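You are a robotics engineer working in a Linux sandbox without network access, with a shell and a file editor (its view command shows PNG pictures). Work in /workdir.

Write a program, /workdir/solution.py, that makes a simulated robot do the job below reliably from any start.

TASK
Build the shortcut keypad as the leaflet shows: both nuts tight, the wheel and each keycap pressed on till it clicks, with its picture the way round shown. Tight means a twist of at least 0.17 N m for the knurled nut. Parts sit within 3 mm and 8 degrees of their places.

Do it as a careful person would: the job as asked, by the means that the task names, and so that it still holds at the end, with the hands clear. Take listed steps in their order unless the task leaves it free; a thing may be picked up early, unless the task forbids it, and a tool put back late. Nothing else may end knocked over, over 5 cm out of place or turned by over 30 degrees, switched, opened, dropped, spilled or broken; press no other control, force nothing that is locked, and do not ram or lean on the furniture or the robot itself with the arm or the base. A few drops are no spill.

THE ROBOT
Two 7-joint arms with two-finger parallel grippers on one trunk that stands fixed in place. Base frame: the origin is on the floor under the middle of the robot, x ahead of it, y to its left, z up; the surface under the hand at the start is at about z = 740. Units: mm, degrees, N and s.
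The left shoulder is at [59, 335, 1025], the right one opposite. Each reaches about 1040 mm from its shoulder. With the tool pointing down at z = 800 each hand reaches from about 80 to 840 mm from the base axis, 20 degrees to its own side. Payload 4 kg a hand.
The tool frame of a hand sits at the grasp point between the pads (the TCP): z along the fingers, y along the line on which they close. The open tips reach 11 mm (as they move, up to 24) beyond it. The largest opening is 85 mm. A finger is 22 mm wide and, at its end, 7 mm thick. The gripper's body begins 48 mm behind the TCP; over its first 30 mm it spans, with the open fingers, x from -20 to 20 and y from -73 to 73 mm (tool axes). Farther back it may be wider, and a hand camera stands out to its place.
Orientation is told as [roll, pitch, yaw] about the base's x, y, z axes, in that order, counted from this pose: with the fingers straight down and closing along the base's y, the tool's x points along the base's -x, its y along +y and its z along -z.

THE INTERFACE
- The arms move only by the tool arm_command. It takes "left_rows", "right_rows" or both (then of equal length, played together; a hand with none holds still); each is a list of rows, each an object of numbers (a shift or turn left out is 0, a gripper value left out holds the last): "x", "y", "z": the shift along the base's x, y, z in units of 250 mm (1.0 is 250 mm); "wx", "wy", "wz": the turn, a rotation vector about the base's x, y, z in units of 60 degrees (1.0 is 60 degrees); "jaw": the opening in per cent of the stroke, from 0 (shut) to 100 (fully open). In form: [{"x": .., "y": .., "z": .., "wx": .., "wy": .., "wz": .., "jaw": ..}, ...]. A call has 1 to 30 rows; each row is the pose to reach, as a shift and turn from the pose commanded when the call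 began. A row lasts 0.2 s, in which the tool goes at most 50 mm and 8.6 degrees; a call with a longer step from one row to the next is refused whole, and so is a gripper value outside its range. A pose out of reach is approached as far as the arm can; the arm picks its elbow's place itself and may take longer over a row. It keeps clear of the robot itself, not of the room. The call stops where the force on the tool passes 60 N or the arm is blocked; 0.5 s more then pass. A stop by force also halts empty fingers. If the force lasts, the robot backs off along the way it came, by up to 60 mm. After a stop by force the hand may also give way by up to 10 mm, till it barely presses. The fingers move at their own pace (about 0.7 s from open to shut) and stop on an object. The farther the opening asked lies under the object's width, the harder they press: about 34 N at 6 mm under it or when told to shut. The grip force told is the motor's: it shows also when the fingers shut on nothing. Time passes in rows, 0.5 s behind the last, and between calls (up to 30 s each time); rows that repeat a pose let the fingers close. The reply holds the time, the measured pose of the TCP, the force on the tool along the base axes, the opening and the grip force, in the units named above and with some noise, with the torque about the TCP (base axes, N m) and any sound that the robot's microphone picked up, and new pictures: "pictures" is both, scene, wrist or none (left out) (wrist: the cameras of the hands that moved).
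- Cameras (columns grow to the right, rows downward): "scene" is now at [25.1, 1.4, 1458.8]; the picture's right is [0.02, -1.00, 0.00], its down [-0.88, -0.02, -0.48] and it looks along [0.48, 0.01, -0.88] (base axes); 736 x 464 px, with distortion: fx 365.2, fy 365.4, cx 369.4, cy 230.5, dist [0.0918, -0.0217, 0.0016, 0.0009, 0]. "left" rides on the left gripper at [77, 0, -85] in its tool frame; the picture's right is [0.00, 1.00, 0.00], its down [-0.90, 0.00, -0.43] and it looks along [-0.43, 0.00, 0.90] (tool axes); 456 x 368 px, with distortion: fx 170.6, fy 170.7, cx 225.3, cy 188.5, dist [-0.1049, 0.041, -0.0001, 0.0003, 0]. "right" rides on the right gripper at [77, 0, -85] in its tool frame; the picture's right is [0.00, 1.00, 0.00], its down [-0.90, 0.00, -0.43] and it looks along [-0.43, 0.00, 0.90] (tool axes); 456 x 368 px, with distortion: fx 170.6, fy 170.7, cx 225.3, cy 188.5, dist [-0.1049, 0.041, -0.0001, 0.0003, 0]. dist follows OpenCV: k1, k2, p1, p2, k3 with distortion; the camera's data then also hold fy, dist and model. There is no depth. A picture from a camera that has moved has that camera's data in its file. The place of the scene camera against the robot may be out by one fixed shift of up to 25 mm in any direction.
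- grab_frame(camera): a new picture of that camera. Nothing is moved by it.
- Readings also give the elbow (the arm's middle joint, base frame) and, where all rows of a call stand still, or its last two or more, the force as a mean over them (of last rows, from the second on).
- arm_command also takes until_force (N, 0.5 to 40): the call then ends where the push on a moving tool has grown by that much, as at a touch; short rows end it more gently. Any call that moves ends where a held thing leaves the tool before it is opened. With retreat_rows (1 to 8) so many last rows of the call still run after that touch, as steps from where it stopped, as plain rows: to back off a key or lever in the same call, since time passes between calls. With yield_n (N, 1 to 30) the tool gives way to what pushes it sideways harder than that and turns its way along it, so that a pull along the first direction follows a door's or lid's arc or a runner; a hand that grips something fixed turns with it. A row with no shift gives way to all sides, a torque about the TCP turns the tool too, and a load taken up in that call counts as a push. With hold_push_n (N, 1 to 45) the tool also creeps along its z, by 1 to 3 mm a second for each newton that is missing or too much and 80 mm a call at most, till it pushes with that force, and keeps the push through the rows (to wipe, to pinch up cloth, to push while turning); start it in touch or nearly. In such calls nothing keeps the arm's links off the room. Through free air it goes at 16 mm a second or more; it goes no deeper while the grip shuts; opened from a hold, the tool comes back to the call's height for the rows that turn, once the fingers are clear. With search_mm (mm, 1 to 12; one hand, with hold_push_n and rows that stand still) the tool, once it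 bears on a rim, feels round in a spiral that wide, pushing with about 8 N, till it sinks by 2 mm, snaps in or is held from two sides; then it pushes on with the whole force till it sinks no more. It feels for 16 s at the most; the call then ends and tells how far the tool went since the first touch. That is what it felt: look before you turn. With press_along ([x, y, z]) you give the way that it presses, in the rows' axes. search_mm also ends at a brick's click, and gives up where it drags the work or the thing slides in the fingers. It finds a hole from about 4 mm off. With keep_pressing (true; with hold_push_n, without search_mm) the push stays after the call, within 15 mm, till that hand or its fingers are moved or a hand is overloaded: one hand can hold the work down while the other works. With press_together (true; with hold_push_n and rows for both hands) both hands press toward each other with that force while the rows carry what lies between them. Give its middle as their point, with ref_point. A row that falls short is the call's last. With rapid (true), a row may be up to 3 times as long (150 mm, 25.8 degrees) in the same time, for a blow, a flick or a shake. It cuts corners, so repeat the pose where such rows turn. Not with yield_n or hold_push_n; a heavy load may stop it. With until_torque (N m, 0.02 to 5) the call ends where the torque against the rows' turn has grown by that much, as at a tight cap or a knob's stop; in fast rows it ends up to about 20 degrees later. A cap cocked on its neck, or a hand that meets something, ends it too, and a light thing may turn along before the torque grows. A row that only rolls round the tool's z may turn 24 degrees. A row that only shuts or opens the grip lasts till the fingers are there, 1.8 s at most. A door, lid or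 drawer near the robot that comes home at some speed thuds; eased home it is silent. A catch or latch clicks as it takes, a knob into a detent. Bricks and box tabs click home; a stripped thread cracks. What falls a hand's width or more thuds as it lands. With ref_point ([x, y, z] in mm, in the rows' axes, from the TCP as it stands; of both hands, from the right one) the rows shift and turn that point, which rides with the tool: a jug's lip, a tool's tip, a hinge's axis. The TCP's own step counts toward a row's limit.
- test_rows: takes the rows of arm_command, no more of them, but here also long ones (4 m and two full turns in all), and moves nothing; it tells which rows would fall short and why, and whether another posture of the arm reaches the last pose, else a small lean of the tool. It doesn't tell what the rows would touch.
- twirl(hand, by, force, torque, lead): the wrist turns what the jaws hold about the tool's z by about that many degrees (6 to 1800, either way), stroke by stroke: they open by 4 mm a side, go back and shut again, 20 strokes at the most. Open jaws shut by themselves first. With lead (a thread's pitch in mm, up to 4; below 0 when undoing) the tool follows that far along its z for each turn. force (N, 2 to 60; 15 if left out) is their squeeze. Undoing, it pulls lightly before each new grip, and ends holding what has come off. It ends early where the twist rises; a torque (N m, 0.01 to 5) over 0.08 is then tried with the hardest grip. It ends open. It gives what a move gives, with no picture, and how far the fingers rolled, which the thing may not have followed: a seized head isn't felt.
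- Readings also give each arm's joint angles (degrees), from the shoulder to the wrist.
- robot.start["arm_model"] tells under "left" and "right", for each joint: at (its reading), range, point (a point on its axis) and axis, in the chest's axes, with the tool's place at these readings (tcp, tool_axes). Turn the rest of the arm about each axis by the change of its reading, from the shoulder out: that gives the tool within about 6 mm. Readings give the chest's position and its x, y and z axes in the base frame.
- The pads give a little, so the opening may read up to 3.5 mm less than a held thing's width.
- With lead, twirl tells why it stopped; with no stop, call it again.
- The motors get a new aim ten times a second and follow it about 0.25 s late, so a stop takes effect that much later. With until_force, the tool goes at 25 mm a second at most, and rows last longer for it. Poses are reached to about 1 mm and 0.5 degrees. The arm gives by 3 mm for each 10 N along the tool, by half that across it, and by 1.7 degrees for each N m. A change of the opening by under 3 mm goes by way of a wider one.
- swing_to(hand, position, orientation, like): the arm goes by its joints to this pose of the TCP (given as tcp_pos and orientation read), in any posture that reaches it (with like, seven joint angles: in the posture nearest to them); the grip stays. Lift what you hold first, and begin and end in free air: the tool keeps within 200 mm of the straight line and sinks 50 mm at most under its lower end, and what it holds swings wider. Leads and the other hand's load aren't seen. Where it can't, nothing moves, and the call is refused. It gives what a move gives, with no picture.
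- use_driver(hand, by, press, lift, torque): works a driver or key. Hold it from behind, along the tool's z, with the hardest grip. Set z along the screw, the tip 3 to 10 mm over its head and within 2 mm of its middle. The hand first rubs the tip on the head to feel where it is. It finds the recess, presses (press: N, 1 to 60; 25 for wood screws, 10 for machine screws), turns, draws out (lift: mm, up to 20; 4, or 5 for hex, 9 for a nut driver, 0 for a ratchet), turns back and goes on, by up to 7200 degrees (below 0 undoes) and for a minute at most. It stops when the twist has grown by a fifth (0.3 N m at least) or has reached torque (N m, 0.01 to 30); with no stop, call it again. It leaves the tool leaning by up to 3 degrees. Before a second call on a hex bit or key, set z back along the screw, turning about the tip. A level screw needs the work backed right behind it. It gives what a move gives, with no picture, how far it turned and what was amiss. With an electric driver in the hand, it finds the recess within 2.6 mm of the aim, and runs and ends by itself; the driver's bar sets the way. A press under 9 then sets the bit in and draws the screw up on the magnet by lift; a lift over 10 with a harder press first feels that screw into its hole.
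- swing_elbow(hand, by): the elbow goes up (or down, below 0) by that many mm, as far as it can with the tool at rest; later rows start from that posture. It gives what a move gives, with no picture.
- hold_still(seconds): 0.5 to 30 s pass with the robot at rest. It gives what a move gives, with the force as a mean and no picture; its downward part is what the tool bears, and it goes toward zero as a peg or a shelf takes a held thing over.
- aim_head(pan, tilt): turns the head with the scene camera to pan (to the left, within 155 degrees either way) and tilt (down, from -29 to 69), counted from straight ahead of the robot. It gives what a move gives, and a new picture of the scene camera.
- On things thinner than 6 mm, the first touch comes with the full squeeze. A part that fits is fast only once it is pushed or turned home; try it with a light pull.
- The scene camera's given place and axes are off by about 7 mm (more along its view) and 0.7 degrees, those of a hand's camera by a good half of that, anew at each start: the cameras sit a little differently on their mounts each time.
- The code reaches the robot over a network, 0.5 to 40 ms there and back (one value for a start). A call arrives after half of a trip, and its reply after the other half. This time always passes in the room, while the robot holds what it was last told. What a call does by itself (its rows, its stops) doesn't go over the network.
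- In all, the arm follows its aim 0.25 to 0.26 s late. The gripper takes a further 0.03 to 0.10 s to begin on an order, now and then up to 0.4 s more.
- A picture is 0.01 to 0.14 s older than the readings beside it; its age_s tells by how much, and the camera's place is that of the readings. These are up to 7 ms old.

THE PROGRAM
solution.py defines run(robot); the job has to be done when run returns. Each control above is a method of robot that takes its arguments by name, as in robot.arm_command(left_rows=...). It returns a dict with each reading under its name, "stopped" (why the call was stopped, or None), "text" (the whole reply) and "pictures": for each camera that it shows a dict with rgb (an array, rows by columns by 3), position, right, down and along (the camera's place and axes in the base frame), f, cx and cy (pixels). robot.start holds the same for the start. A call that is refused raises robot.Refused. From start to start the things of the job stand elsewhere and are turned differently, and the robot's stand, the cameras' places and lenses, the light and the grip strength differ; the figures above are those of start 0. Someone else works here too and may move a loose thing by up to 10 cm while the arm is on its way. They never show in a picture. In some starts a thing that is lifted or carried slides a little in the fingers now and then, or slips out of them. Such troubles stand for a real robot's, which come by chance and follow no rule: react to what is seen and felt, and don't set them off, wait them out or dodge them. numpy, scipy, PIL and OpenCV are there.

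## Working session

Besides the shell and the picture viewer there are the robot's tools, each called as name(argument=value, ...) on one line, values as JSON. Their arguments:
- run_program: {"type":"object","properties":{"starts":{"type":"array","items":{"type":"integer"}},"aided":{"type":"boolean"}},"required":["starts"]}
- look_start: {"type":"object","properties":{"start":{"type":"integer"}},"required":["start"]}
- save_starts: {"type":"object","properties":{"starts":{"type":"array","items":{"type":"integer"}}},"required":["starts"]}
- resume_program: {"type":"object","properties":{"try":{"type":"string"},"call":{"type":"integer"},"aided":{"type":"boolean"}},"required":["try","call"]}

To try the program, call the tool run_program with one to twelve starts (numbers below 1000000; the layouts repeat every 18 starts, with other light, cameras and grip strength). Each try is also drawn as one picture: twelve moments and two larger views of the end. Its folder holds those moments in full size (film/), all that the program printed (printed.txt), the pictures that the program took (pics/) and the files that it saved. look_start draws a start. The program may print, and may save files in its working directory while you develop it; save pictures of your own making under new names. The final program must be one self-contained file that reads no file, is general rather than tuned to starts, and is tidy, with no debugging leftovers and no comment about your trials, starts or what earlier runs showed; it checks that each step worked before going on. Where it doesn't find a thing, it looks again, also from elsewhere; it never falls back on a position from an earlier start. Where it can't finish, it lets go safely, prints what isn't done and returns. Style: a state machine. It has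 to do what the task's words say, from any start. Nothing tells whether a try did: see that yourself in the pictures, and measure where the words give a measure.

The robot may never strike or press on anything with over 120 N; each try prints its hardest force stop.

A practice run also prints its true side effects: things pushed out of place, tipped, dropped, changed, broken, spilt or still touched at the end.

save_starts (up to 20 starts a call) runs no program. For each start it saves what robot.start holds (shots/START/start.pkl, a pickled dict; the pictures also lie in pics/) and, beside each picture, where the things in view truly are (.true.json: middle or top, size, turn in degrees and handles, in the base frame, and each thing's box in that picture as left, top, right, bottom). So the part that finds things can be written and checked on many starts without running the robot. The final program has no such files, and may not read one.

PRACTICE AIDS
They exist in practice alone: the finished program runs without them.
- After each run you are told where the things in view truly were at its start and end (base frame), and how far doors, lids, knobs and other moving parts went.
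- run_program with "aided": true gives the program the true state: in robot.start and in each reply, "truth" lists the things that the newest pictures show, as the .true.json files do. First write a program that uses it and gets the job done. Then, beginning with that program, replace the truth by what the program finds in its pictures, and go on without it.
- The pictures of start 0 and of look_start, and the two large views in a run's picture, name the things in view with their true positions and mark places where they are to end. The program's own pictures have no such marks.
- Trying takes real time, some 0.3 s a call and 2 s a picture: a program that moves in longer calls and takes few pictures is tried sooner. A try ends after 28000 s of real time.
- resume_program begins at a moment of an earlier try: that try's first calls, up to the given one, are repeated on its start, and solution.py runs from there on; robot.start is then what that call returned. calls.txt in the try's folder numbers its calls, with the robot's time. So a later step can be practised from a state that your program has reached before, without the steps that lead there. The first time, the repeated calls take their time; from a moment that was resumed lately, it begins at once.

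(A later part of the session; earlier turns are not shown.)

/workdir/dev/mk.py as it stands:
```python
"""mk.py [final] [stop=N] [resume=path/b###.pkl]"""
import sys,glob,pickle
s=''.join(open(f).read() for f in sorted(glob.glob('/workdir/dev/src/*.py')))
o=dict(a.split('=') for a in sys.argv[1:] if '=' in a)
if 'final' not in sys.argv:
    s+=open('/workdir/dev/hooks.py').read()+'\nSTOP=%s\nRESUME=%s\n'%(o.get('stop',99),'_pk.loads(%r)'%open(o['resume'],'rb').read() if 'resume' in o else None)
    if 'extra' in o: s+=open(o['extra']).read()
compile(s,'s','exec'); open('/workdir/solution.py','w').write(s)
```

```bash
cd /workdir/dev; cat src/50_hand.py src/55_plan.py; cat hooks.py
```

```text
# ---------------------------------------------------------------- the arms

MOUNT = frame(-77, 0, 85, yaw=90, roll=154.55)
TRAVEL = 92.0       # TCP height at which fingers and load clear the finished keypad
GIVE = 0.5          # mm by which the arm yields to each N along the tool


def overhang(opening):
    """How far the fingertips reach beyond the TCP."""
    return float(np.interp(opening, [0, 22, 35, 48, 58, 72, 85],
                           [24.0, 23.9, 23.0, 21.3, 19.3, 15.6, 10.8]))


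def hand_blocks(opening):
    """What the gripper hides from its own camera."""
    blocks = [block(0, 0, 50, 150, 45, 80)]
    for side in (-1, 1):
        blocks += [block(0, side * (opening / 2 + 8), 24, 15, -overhang(opening) - 1, 20),
                   block(0, side * (opening / 2 + 24), 40, 50, 32 - overhang(opening), 50)]
    return blocks


def hand_balls(opening):
    """Balls that enclose the fingers, the gripper, its camera and the wrist."""
    tip = -overhang(opening)
    balls = [(0, 0, z, 46) for z in range(95, 340, 30)]
    balls += [(-77, y, 98, 26) for y in (-35, 0, 35)]
    for side in (-1, 1):
        balls += [(0, side * 48, z, 26) for z in (52, 72)]
        for x in (-7, 0, 7):
            balls += [(x, side * (opening / 2 + r), tip + z, r)
                      for z, r in ((4, 4), (11, 4), (19, 5), (28, 6), (38, 8), (50, 14))]
    return np.array(balls, float)


class Hand:
    """One arm. It scatters about its aim, the more the faster it goes, so the aim is tracked."""

    def __init__(self, robot, side):
        self.robot, self.side = robot, side
        self.sign = 1 if side == "left" else -1
        self.shoulder = np.array([59, 335 * self.sign, 285])
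        self.rest = frame(400, 420 * self.sign, 280, 80 * self.sign)
        self.mount, self.calibrated = MOUNT, False
        self.clicked = False        # a part was heard to go home, and not to come off again
        self.read(robot.start)
        self.aim, self.doubt = self.pose[:3, 3].copy(), 1.0

    def read(self, reply):
        x, y, z = reply[self.side + "_tcp_pos"]
        roll, pitch, yaw = reply[self.side + "_orientation"]
        self.pose = frame(x, y, z - TABLE, yaw, pitch, roll)
        rough = self.neutral((x, y)) - self.sign * reply[self.side + "_joint angles"][6]
        self.yaw = rough + wrap(yaw - rough)
        self.opening = reply[self.side + "_grip_width"]
        self.push = reply[self.side + "_force"][2]
        self.twist = reply[self.side + "_ft_torque"][2]
        self.holding = reply[self.side + "_grasp_force"] > 5 and self.opening > 5
        self.stopped = reply["stopped"] or ""
        heard = " ".join(re.findall("^heard.*", reply["text"], re.MULTILINE))
        for sound in re.findall("snap|click|pop", heard):
            self.clicked = sound != "pop"

    def stretch(self, pose):
        """How far the wrist is from the shoulder in this pose."""
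        return norm(moved(pose, [0, 0, 309.5]) - self.shoulder)

    def reaches(self, pose):
        return 243 < self.stretch(pose) < 721 and self.sign * pose[1, 3] > -230

    def neutral(self, place):
        """The yaw at which the last joint is in the middle of its range at this place."""
        x, y = place[0] - self.shoulder[0], place[1] - self.shoulder[1]
        return np.degrees(np.arctan2(y, x)) + 165 * self.sign

    def wound(self, pose):
        """How far the last joint is from the middle of its range in this pose."""
        return wrap(heading(pose) - self.neutral(pose[:2, 3]))

    def play(self, steps, jaw=None, **options):
        """Runs rows given as (shift in mm, rotation vector in degrees); jaw is in mm."""
        steps = np.array(steps, float)
        rows = [dict(zip(("x", "y", "z", "wx", "wy", "wz"), step))
                for step in (steps / [250, 250, 250, 60, 60, 60]).tolist()]
        if jaw is not None:
            rows[0]["jaw"] = float(np.clip(jaw / 0.85, 0, 100))
        carrying = self.holding and jaw is None
        reply = self.robot.arm_command(**{self.side + "_rows": rows}, **options)
        self.read(reply)

        self.aim = self.aim + steps[-1, :3]
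        miss = self.pose[:3, 3] - self.aim - [0, 0, GIVE * self.push * (abs(self.push) > 2)]
        stride = norm(np.diff(steps[:, :3], axis=0, prepend=0), axis=1)[-1]
        scatter = 0.45 + min(stride, 8 if "until_force" in options else 50) / 18
        if "until_force" in options and self.stopped or "hold_push_n" in options:
            self.aim[2], miss[2] = self.aim[2] + miss[2], 0
        if re.search("the measured one|short by", reply["text"]) or norm(miss) > 3 + 4 * scatter:
            self.aim, self.doubt = self.aim + miss, scatter ** 2
        elif stride > 0.3 and "hold_push_n" not in options:
            gain = self.doubt / (self.doubt + scatter ** 2)
            self.aim, self.doubt = self.aim + gain * miss, (1 - gain) * self.doubt + 0.03
        if carrying and not self.holding or "left the tool" in self.stopped:
            raise Setback("the part slipped out of the fingers")

    def stay(self, rows=1, jaw=None, **options):
        self.play(np.zeros((rows, 6)), jaw, **options)

    def move(self, goal, pace=25.0, **options):
        """A short straight move, at most pace mm in a row."""
        step = np.r_[goal[:3, 3] - self.aim, turn_between(self.pose, goal)]
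        count = min(int(max(norm(step[:3]) / pace, norm(step[3:]) / 8.4)) + 1, 30)
        self.play(np.linspace(0, 1, count + 1)[1:, None] * step, **options)

    def to_height(self, z, pace=25.0, **options):
        goal = self.pose.copy()
        goal[:3, 3] = *self.aim[:2], z
        self.move(goal, pace, **options)

    def roll(self, angle, stride, **options):
        count = max(int(np.ceil(abs(angle) / stride)), 1)
        self.play(np.linspace(0, 1, count + 1)[1:, None] * [0, 0, 0, 0, 0, angle], **options)

    def stir(self, radius, force):
        """Pushes lightly and rubs round in a spiral, out and back, so that a part finds its way in."""
        phase = np.linspace(0, 1, 31)[1:]
        spiral = radius * np.sin(np.pi * phase) * np.exp(8j * np.pi * phase)
        self.play(np.c_[spiral.real, spiral.imag, np.zeros((30, 4))], hold_push_n=force)

    def course(self, corners, pivot, pace=48.0, swing=23.0):
        """Stations (x, y, z, yaw) from here by way of corners; the wrist rolls at number pivot."""
        places = [self.aim] + [pose[:3, 3] for pose in corners]
        marks = [np.r_[place, self.yaw - self.neutral(self.aim)] for place in places[:pivot + 1]]
        marks += [np.r_[place, self.wound(corners[-1])] for place in places[pivot:]]
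        stations = [np.r_[self.aim, self.yaw]]
        for a, b in zip(marks, marks[1:]):
            length = norm(b[:3] - a[:3])
            for count in range(int(length / pace) + 1, 100):
                leg = np.linspace(a, b, count + 1)
                leg[:, 3] += self.neutral(leg.T)
                if np.abs(np.diff(leg[:, 3])).max() < (8.4 if length else swing):
                    break
            stations += list(leg[1:])
        return np.array(stations)

    def follow(self, stations, jaw=None):
        for first in range(0, len(stations) - 1, 30):
            steps = stations[first + 1:first + 31] - stations[first]
            self.play(np.insert(steps, [3, 3], 0, axis=1), jaw)
            if self.stopped:
                raise Setback(f"the {self.side} hand was stopped on its way")
        if norm(self.pose[:3, 3] - stations[-1, :3]) > 14 or abs(self.yaw - stations[-1, 3]) > 4:
            raise Setback(f"the {self.side} hand fell short of its goal")

    def look(self):
        """A picture from the hand, once the arm has come to rest."""
        self.stay()
        picture = self.robot.grab_frame(camera=self.side)["pictures"][self.side]
        return View(picture, self.pose @ self.mount, [(self.pose, hand_blocks(self.opening))])



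# ---------------------------------------------------------------- planning

SLACK = 9.0         # how much wider than a part the fingers open
NARROW = 4.0        # the least room that a hand needs beside anything tall
DETOUR = 6.0        # the strain at which it is better to set a part aside and take it anew
LOW = 28.0          # the height at which a load clears the loose parts,
HIGH = 53.0         # and at which it clears the keypad
STOOP = 15          # the lean of a hand that takes a part at the edge of its reach
TIP = (-30, 50)     # the leans with which it takes a toppled part and puts it down again


def hold(kind, turn, lean=0):
    """The pose of a hand that holds a part, in the part's frame. Leaning lifts the camera."""
    x, width, tips = kind.grip
    tips += 11 * abs(np.sin(np.radians(lean)))
    return frame(x, 0, tips, turn, lean) @ frame(z=overhang(width))


def hover(kind, pose, turn, lean):
    """The upright pose from which a hand looks at a part before it takes it."""
    overhead = kind.toppled and not kind.rims       # an outline is seen best from straight above
    return level(pose @ hold(kind, turn), TRAVEL + pose[2, 3]) @ frame(70 if overhead else 3 * max(lean, 0))


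def loaded(kind):
    """Balls that enclose a hand and the part between its fingers."""
    load = [(x, y, -12, 24) for x in range(-78, 79, 26) for y in (-12, 12) if kind.long]
    return np.vstack([hand_balls(kind.grip[1] + SLACK), *load])


def cheapest(options):
    """Of tuples that begin with a cost, the one that costs least; None if none is possible."""
    best = min(options, key=lambda option: option[0], default=(np.inf,))
    return best if best[0] < np.inf else None


class Planner:
    """Chooses hands, grips, places and routes on a surveyed table."""

    def __init__(self, hands, scene=None):
        self.hands, self.scene, self.tall = hands, scene, []
        if scene is not None:
            across = scene.points[scene.table][:, 1]
            beside = [block(500, y, 1200, 400, -100, 200) for y in (across.max() + 235, across.min() - 235)]
            self.tall = scene.leaflet + [(np.eye(4), beside)]

    def strain(self, hand, pose, balls):
        """How awkward a pose is for a hand: 0 if it is easy, infinite if it cannot be taken."""
        clear = gap(pose, balls, self.tall) if hand.reaches(pose) else 0
        if clear < NARROW:
            return np.inf
        wound = hand.sign * hand.wound(pose)
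        least, most = (-150, 60) if tilt(pose) < 40 else (-75, -75)
        return (max(least - wound, wound - most, 0) / 60 + max(hand.stretch(pose) - 674, 0) / 50
                + max(45 - clear, 0) / 6)

    def clearest(self, courses, balls):
        """The first of these courses that keeps well clear of all that is tall, else the best."""
        best = (NARROW, None)
        for stations in courses:
            gaps = [gap(frame(*station), balls, self.tall) for station in stations]
            if min(gaps) > min(35, gaps[0] - 2, gaps[-1] - 2):
                return stations
            best = max(best, (min(gaps), stations), key=lambda option: option[0])
        if best[1] is None:
            raise Setback("there is no clear way past the leaflet")
        return best[1]

    def route(self, hand, goal, balls):
        """A short course to a goal."""
        here = frame(*hand.aim)
        top = max(here[2, 3], goal[2, 3])
        hub = frame(400, np.clip((here[1, 3] + goal[1, 3]) / 2, -180, 180), top)
        ways = [([goal], 0), ([goal], 1), ([hub, goal], 1)]
        ways += [([level(here, z), level(goal, z), goal], 1) for z in (top, 330)]
        ring = [end @ frame(yaw=yaw) @ frame(130) for end in (here, goal) for yaw in range(0, 360, 45)]
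        ways += [([corner, goal], 1) for corner in ring if hand.reaches(corner)]
        return self.clearest((hand.course(*way) for way in ways), balls)

    def haul(self, hand, kind, held, goal, keypad):
        """A low course that keeps a load over bare table, where a fall does the least harm."""
        scene = self.scene
        over_keypad = (np.abs(moved(inv(keypad), scene.points)[..., :2]) < [103, 37]).all(-1)
        harm = 0.15 + (scene.room < 6) + 4 * over_keypad + 8 * (scene.inland < 20)
        load = moved(held, lattice(kind.size[0] / 2 + 8, kind.size[1] / 2 + 8, 8)) @ [1, 1j, 0]

        def below(layer, stations):
            x, y, _, yaw = stations.T[..., None]
            points = x + 1j * y + np.exp(1j * np.radians(yaw)) * load.ravel()
            return scene.value(layer, np.dstack([points.real, points.imag])).max(1)

        def risk(stations):
            return below(harm, stations)[1:] @ norm(np.diff(stations, axis=0) * [1, 1, 0, 0.5], axis=1)

        middle = (hand.aim + goal[:3, 3]) / 2
        corners = [keypad @ frame(x, y) for x, y in product((-135, 135), (-65, 65))]
        ways = [[frame(*middle + shift)] for shift in lattice(150, 150, 50).reshape(-1, 3)]
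        courses = [hand.course([level(pose, hand.aim[2]) for pose in (*way, goal)], pivot, 24, 8.4)
                   for way in [[], *ways, *permutations(corners, 2)] if all(map(hand.reaches, way))
                   for pivot in range(len(way) + 2)]
        for stations in courses:
            stations[:, 2] = np.where(maximum_filter(below(over_keypad, stations), 3), HIGH, LOW) - held[2, 3]
        return self.clearest(sorted(courses, key=risk), loaded(kind))

    def approach(self, hand, kind, over, keypad, tried):
        """(cost, lookout, brink): poses beside the keypad to see it from and to cross over from.

        Lookouts that have been tried before are avoided."""
        x, y, z = moved(inv(keypad), over[:3, 3])
        balls, options = loaded(kind), []
        for side, yaw, ahead in product((-1, 1), (0, 180), (45, 20, 0)):
            beside = side * (50 + kind.size[1] / 2)
            lookout = keypad @ frame(0, beside, z, yaw) @ frame(ahead)
            brink = frame(*moved(keypad, [x, beside, z]), heading(over))
            options.append((self.strain(hand, lookout, balls) + self.strain(hand, brink, balls)
                            - side * y / 10 - ahead / 30 + apart(lookout, hand.pose) / 200
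                            + sum(agree(lookout, other, 12, 20) for other in tried)
                            + norm(turn_between(lookout, over)) / 60, lookout, brink))
        return cheapest(options)

    def viewpoint(self, spot):
        """(cost, hand, pose) from which a spot on the table is seen well."""
        balls = hand_balls(70)
        poses = [(frame(*spot[:2, 3], TRAVEL, yaw) @ frame(ahead), cost)
                 for yaw in range(0, 360, 20) for ahead, cost in ((40, 0), (0, 2), (90, 2))]
        return cheapest((cost + self.strain(hand, pose, balls) + apart(pose, hand.pose) / 500 - hand.calibrated
                         + abs(hand.wound(pose) - hand.wound(hand.pose)) / 300, hand, pose)
                        for hand, (pose, cost) in product(self.hands, poses))

    def tour(self, hand, part):
        """Poses that show a long part to a hand from all sides."""
        balls, poses = hand_balls(85), []
        for wound, side, height in ((-150, 50, 95), (-65, -50, 150), (20, 50, 150), (100, -50, 95)):
            middle = frame(*part[:2, 3], 0, hand.neutral(part[:2, 3]) + wound * hand.sign)
            options = [middle @ frame(x, y, z) for z, x, y in
                       product((height, height + 50), (40, 10, 80), (side, -side, 0))]
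            poses += [pose for pose in options if self.strain(hand, pose, balls) < np.inf
                      and gap(pose, balls, self.tall) > 45][:1]
        return poses

    def goal(self, hand, kind, turn, place):
        """(cost, yaw): the best way round to put a held part on its place."""
        if kind in CAPS and turn % 180:
            return None
        step = 30 if kind is NUT else 360 if kind in CAPS or kind is PLATE else 180
        first, balls = 0 if kind.period else -turn, loaded(kind)
        return cheapest((self.strain(hand, place @ frame(yaw=yaw) @ hold(kind, turn), balls), yaw)
                        for yaw in range(first, first + 360, step))

    def neighbours(self, kind, pose):
        """The solids around a part, shifted by what the survey is out at the part itself."""
        spots = [spot for spot, _ in self.scene.spots]
        own = self.scene.parts.get(kind, min(spots, key=lambda spot: apart(spot, pose), default=pose))
        shift = frame(*(pose - own)[:2, 3]) if apart(own, pose) < 24 else np.eye(4)
        solids = [(there, other.blocks) for other, there in self.scene.parts.items() if other is not kind]
        solids += [(spot, [block(0, 0, 14, 14, 0, 16)]) for spot in spots if apart(spot, pose) > 24]
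        return [(shift @ there, blocks) for there, blocks in solids]

    def grip(self, kind, pose, place, tried=(), hands=None):
        """(cost, hand, turn, lean): the best way to take a part that is to go to a place, if any.

        Grasps that put the fingers where they have been before are avoided."""
        around = self.neighbours(kind, pose)
        balls, options = hand_balls(kind.grip[1] + SLACK), []
        turns = range(0, 360, 90 if kind in CAPS else 180 if kind.period else 30)
        grips = [*product(turns, (0, STOOP))] + [(0, TIP[0])] * kind.toppled
        for hand, (turn, lean) in product(hands or self.hands, grips):
            grasp, above = pose @ hold(kind, turn, lean), hover(kind, pose, turn, lean)
            goal = None if place is None or lean else self.goal(hand, kind, turn, place)
            onward = 0 if lean == TIP[0] else min(goal[0], DETOUR) if goal else DETOUR + lean / 5
            options.append((max(self.strain(hand, grasp, balls), self.strain(hand, above, balls)) + onward
                            + max(8 - gap(grasp, balls, around), 0) * 0.8
                            + sum(4 - yaw / 360 for other, yaw in product(tried, (0, 180))
                                  if agree(grasp, other @ frame(yaw=yaw), 15, 40))
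                            + apart(grasp, hand.pose) / 400
                            + abs(hand.wound(grasp) - hand.wound(hand.pose)) / 400, hand, turn, lean))
        return cheapest(options)

    def stroke(self, hand, pose):
        """The widest clear sweep of the wrist about a pose at its neutral yaw: (from, to)."""
        angles = np.arange(-155, 101, 15) * hand.sign
        balls = loaded(NUT)
        clear = np.array([gap(pose @ frame(yaw=angle), balls, self.tall) for angle in angles])
        runs = label(clear >= min(30, np.median(clear)))[0]
        widest = angles[runs == 1 + np.bincount(runs)[1:].argmax()]
        return widest.max(), widest.min()

    def awkwardness(self, kind, pose):
        """The strain for both hands of working on a part that lies at a pose."""
        places = [KEYS[0], KEYS[4], (50, 17), (50, -17)] if kind.grip is CASE.grip else [(0, 0)]
        balls = hand_balls(30)
        return max(min(self.strain(hand, pose @ frame(*place) @ hold(kind, turn), balls) for turn in (0, 180))
                   for hand, place in product(self.hands, places))

    def free_places(self, kind):
        """Poses on the bare table where both hands can work on a part, the handiest first."""
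        scene, room = self.scene, self.scene.room
        outline = box_rim(0, 0, *kind.size[:2], 0)[::3, :3]
        middles = scene.points[::8, ::8][room[::8, ::8] > kind.size[1] / 2 + 12]
        spots = np.array([spot[:3, 3] for spot, _ in scene.spots] + [(0, 0, 0)])
        options = []
        for middle, yaw in product(middles[np.abs(middles[:, 1]) < 200], range(0, 180, 30)):
            pose = frame(*middle, yaw)
            rim = moved(pose, outline)
            free = min(scene.value(room, rim).min(), norm(rim[:, None] - spots, axis=2).min() - 14)
            if free > 12:
                options.append((norm(middle[:2] - [430, 0]) / 12 - min(free, 30), pose))
        options.sort(key=lambda option: option[0])
        return (pose for _, pose in options if self.awkwardness(kind, pose) < 0.5)


# ======== development hooks
import pickle as _pk, time as _tm, traceback as _tb
_SHORT={'keypad case':'case','flat battery':'battery','switch board':'board','key plate':'plate','knurled nut':'nut','keypad wheel':'wheel','keypad leaflet':'leaflet'}
class Spy:
    def __init__(s,r,log): s.r=r; s.start=r.start; s.Refused=r.Refused; s.log=log; s.n=0; s.last=r.start; s.t=0
    def __getattr__(s,n):
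        def f(**k):
            s.n+=1
            r=s.last=getattr(s.r,n)(**k); s.t=r.get('time_s',s.t)
            if n=='arm_command':
                d='left' if 'left_rows' in k else 'right'; rows=k[d+'_rows']; p=r[d+'_tcp_pos']
                heard=[l for l in r['text'].splitlines() if l.startswith('heard')]
                print('    #%d t%.0f %s n%d %s-> %.1f %.1f %.1f y%.1f w%.1f F%s M%s %s %s'%(s.n,s.t,d[0],len(rows),''.join('%s=%s '%(a,b) for a,b in k.items() if 'rows' not in a)+('jaw=%.0f '%(rows[0]['jaw']*.85) if 'jaw' in rows[0] else ''),p[0],p[1],p[2]-740,r[d+'_orientation'][2],r[d+'_grip_width'],r[d+'_force'],r[d+'_ft_torque'],(r['stopped'] or '')[-90:-45],heard or ''),s.near(p) if r[d+'_grasp_force']>5 else '',file=s.log)
            if n=='aim_head':
                pic=r['pictures']['scene']; _pk.dump(dict(pic=pic,truth=r.get('truth'),done=len(s.b.fitted),keypad=s.b.keypad,shift=s.b.head_shift),open('s%03d.pkl'%s.n,'wb'))
            return r
        return f
    def near(s,p):
        T=s.last.get('truth') or []
        if not T: return ''
        t=min(T,key=lambda t:norm(np.array(t['centre'])-p+[0,0,15]))
        return '| %s %s y%.0f tilt%s g%.0f'%(_SHORT.get(t['name'],t['name'].split()[0]),(np.array(t['centre'])-p).round(1),t['yaw'],t['tilt'],max(s.last['left_grasp_force'],s.last['right_grasp_force']))
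def run(robot):
    np.set_printoptions(precision=1,suppress=True,linewidth=200)
    log=open('log.txt','w',1); spy=Spy(robot,log)
    if RESUME: spy.start=robot.hold_still(seconds=.5)
    b=spy.b=Build(spy); cur=['']
    look=Hand.look
    def look2(h):
        v=look(h)
        _pk.dump(dict(pic=v.picture,pose=h.pose,opening=h.opening,mount=h.mount,side=h.side,truth=spy.last.get('truth'),done=len(b.fitted),kind=b.kind and b.kind.name,held=b.held,keypad=b.keypad,part=b.pose,state=cur[0]),open('v%03d_%s.pkl'%(spy.n,cur[0]),'wb'))
        return v
    Hand.look=look2
    play=Hand.play; ml=open('miss.txt','w',1)
    def play2(h,steps,*a,**k):
        want=h.aim+np.array(steps)[-1,:3]; play(h,steps,*a,**k)
        st=norm(np.diff(np.array(steps)[:,:3],axis=0,prepend=0),axis=1)[-1]
        print(spy.n,h.sign,'%.2f'%st,int('until_force' in k),int(bool(h.stopped) or 'hold_push_n' in k),*(h.pose[:3,3]-want).round(2),*h.pose[:3,3],round(h.yaw,1),file=ml)
    Hand.play=play2
    def P(p): return 'None' if p is None else '(%.1f %.1f %.1f y%.1f)'%(*p[:3,3],heading(p))
    def wrapstate(name):
        f=getattr(b,name)
        def g():
            cur[0]=name; t=_tm.process_time()
            if name=='survey':
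                _pk.dump(dict(done=len(b.fitted),keypad=b.keypad,shift=b.head_shift,mounts=[(h.mount,h.calibrated) for h in b.hands]),open('b%03d.pkl'%spy.n,'wb'))
                if len(b.fitted)>=STOP: return None
            try: return f()
            except Setback as e: print('SETBACK',e,file=log); raise
            finally: print('%s done=%d #%d t%.0f %s %s turn=%s part%s keypad%s cpu%.1f'%(name.upper(),len(b.fitted),spy.n,spy.t,b.kind and b.kind.name,b.hand.side,b.turn,P(b.pose),P(b.keypad),_tm.process_time()-t),file=log)
        setattr(b,name,g)
    for n in 'survey choose calibrate search aim grasp set_aside carry insert lay_down press start_nut run_down tighten check recover inspect retry rejoin feel_nut'.split():
        if hasattr(b,n): wrapstate(n)
    if RESUME:
        b.fitted=STEPS[:RESUME['done']]; b.keypad=RESUME['keypad']; b.head_shift=RESUME['shift']; b.model=keypad_after(b.fitted)
        for h,(m,c) in zip(b.hands,RESUME['mounts']): h.mount,h.calibrated=m,c
    try: b.run()
    except Exception: _tb.print_exc(file=log); print(_tb.format_exc()[-800:])
```

```bash
cd /workdir/dev; python3 mk.py; ls; cat lg.sh sb.sh tight.sh; cat ttop2.py; cat x3.py; df -h /workdir | tail -1
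```

```text
collect.py
collect2.py
data.py
e1.py
e10.py
e11.py
e12.py
e13.py
e14.py
e15.py
e2.py
e3.py
e4.py
e5.py
e6.py
e7.py
e8.py
e9.py
ed.py
edge.py
exp.py
geo.py
hooks.py
icon.py
inhand.py
lg.sh
mk.py
mkexp.py
mont.py
mounts.pkl
old
par.pkl
par2.pkl
sb.sh
shots.py
src
src_024
src_028
src_033
src_037
t.py
t2.py
t3.py
taim.py
tcal.py
tcal2.py
tchk.py
tfalse.py
tfind.py
thaul.py
theld.py
tight.sh
tkey.py
tkey2.py
tlay.py
top.pkl
tpat.py
tplan.py
tspots.py
tsurvey.py
ttilt.py
ttop.py
ttop2.py
x1.py
x2.py
x3.py
x4.py
#!/bin/bash
# lg.sh run from to : call lines in a range
awk -v a=$2 -v b=$3 '{n=0; for(i=1;i<=4;i++) if(substr($i,1,1)=="#") n=substr($i,2)+0; if(n==0) n=m; m=n; if(n>=a && n<=b) print}' /workdir/runs/$1/log.txt | sed 's/^ *//; s/, /,/g; s/until_//; s/hold_push_n/hp/; s/keypad(.*//; s/as was asked.*lies on/STOP/; s/[a-z]* hand): the torque.*aske/TORQUE/; s/  */ /g' | cut -c1-${4:-170}
#!/bin/bash
# sb.sh run pattern before after [max]
grep -m${5:-9} -B$3 -A$4 "SETBACK.*$2" /workdir/runs/$1/log.txt | sed 's/, /,/g; s/keypad(.*//; s/M\[[^]]*\]//; s/^ *//; s/as was asked.*lies on/STOP/; s/o*w [0-9]* ([a-z]* hand): the held.*too/LEFT/; s/until_//; s/hold_push_n/hp/; s/  */ /g' | cut -c1-150
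#!/bin/bash
for r in /workdir/runs/$1; do echo -n "${r##*_}: "; grep -E "n24 hold_push_n=5 until_torque|^TIGHTEN" $r/log.txt | sed -E 's/^TIGHTEN.*/||/; s/.*until_torque=0(\.[0-9]{1,2}).* w([0-9.]+) .*M\[[^]]*\](.*)\|.* y([-0-9]+) tilt.* (g[0-9]+)/\1:\4:\5:\3/; s/:[^:]*hand\):.*/T/; s/: *$/-/' | tr '\n' ' '; grep -B2 "^FEEL_NUT" $r/log.txt | grep until_force | sed -E 's/.*-> [-0-9.]+ [-0-9.]+ ([0-9.]+).*/top\1/' | tr '\n' ' '; echo; done
from data import *
from multiprocessing import Pool
cv2.setNumThreads(1)
def one(l):
    f,n,ti,c,yaw=l; v=loadv(f); v.screens.append((v.q['keypad']@frame(z=6),keypad_after(STEPS[:v.q['done']]).blocks))
    k=KINDS[n]; c=frame(*c[:2],0,yaw+(0 if k in CAPS else 90))
    kk,p=find_fallen(v,k,v.q['pose']@frame(-40),v.q['keypad'])
    got=None if kk is None else 90*([k]+TOPPLED[k]).index(kk)
    return n,ti,'%d:%s'%(apart(c,v.q['pose']@frame(-77)),'-' if kk is None else '%s%.0f/%.0f'%('' if got==ti else '!%d!'%got,apart(c,p),wrap(heading(inv(c)@p),90)))
L=[l for l in pickle.load(open('top.pkl','rb')) if l[1] in sys.argv[1] or sys.argv[1]=='all']
R=Pool(2).map(one,L)
for key in sorted({r[:2] for r in R}): print(*key,*[r[2] for r in R if r[:2]==key])

# own drops: chosen parts are let fall once, over bare table
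_rng=np.random.default_rng(SEED); _dropped=[]
_carry=Build.carry
def carry(b):
    if b.kind.name.split()[0] not in WHICH or b.step in _dropped or not b.hand.holding: return _carry(b)
    _dropped.append(b.step); h=b.hand
    h.to_height(50); up=h.pose
    h.move(up@frame(pitch=_rng.uniform(44,55),roll=_rng.uniform(-8,8)))
    h.stay(jaw=40); h.move(frame(z=20)@up)
    t=[t for t in b.robot.last['truth'] if b.kind.name.split()[0] in t['name']]
    print('drop',b.kind.name,[(x['tilt'],int(norm(np.array(x['centre'][:2])-h.pose[:2,3]))) for x in t])
    raise Setback('drop')
Build.carry=carry
/dev/vda        252G  6.1G   76G   8% /
```

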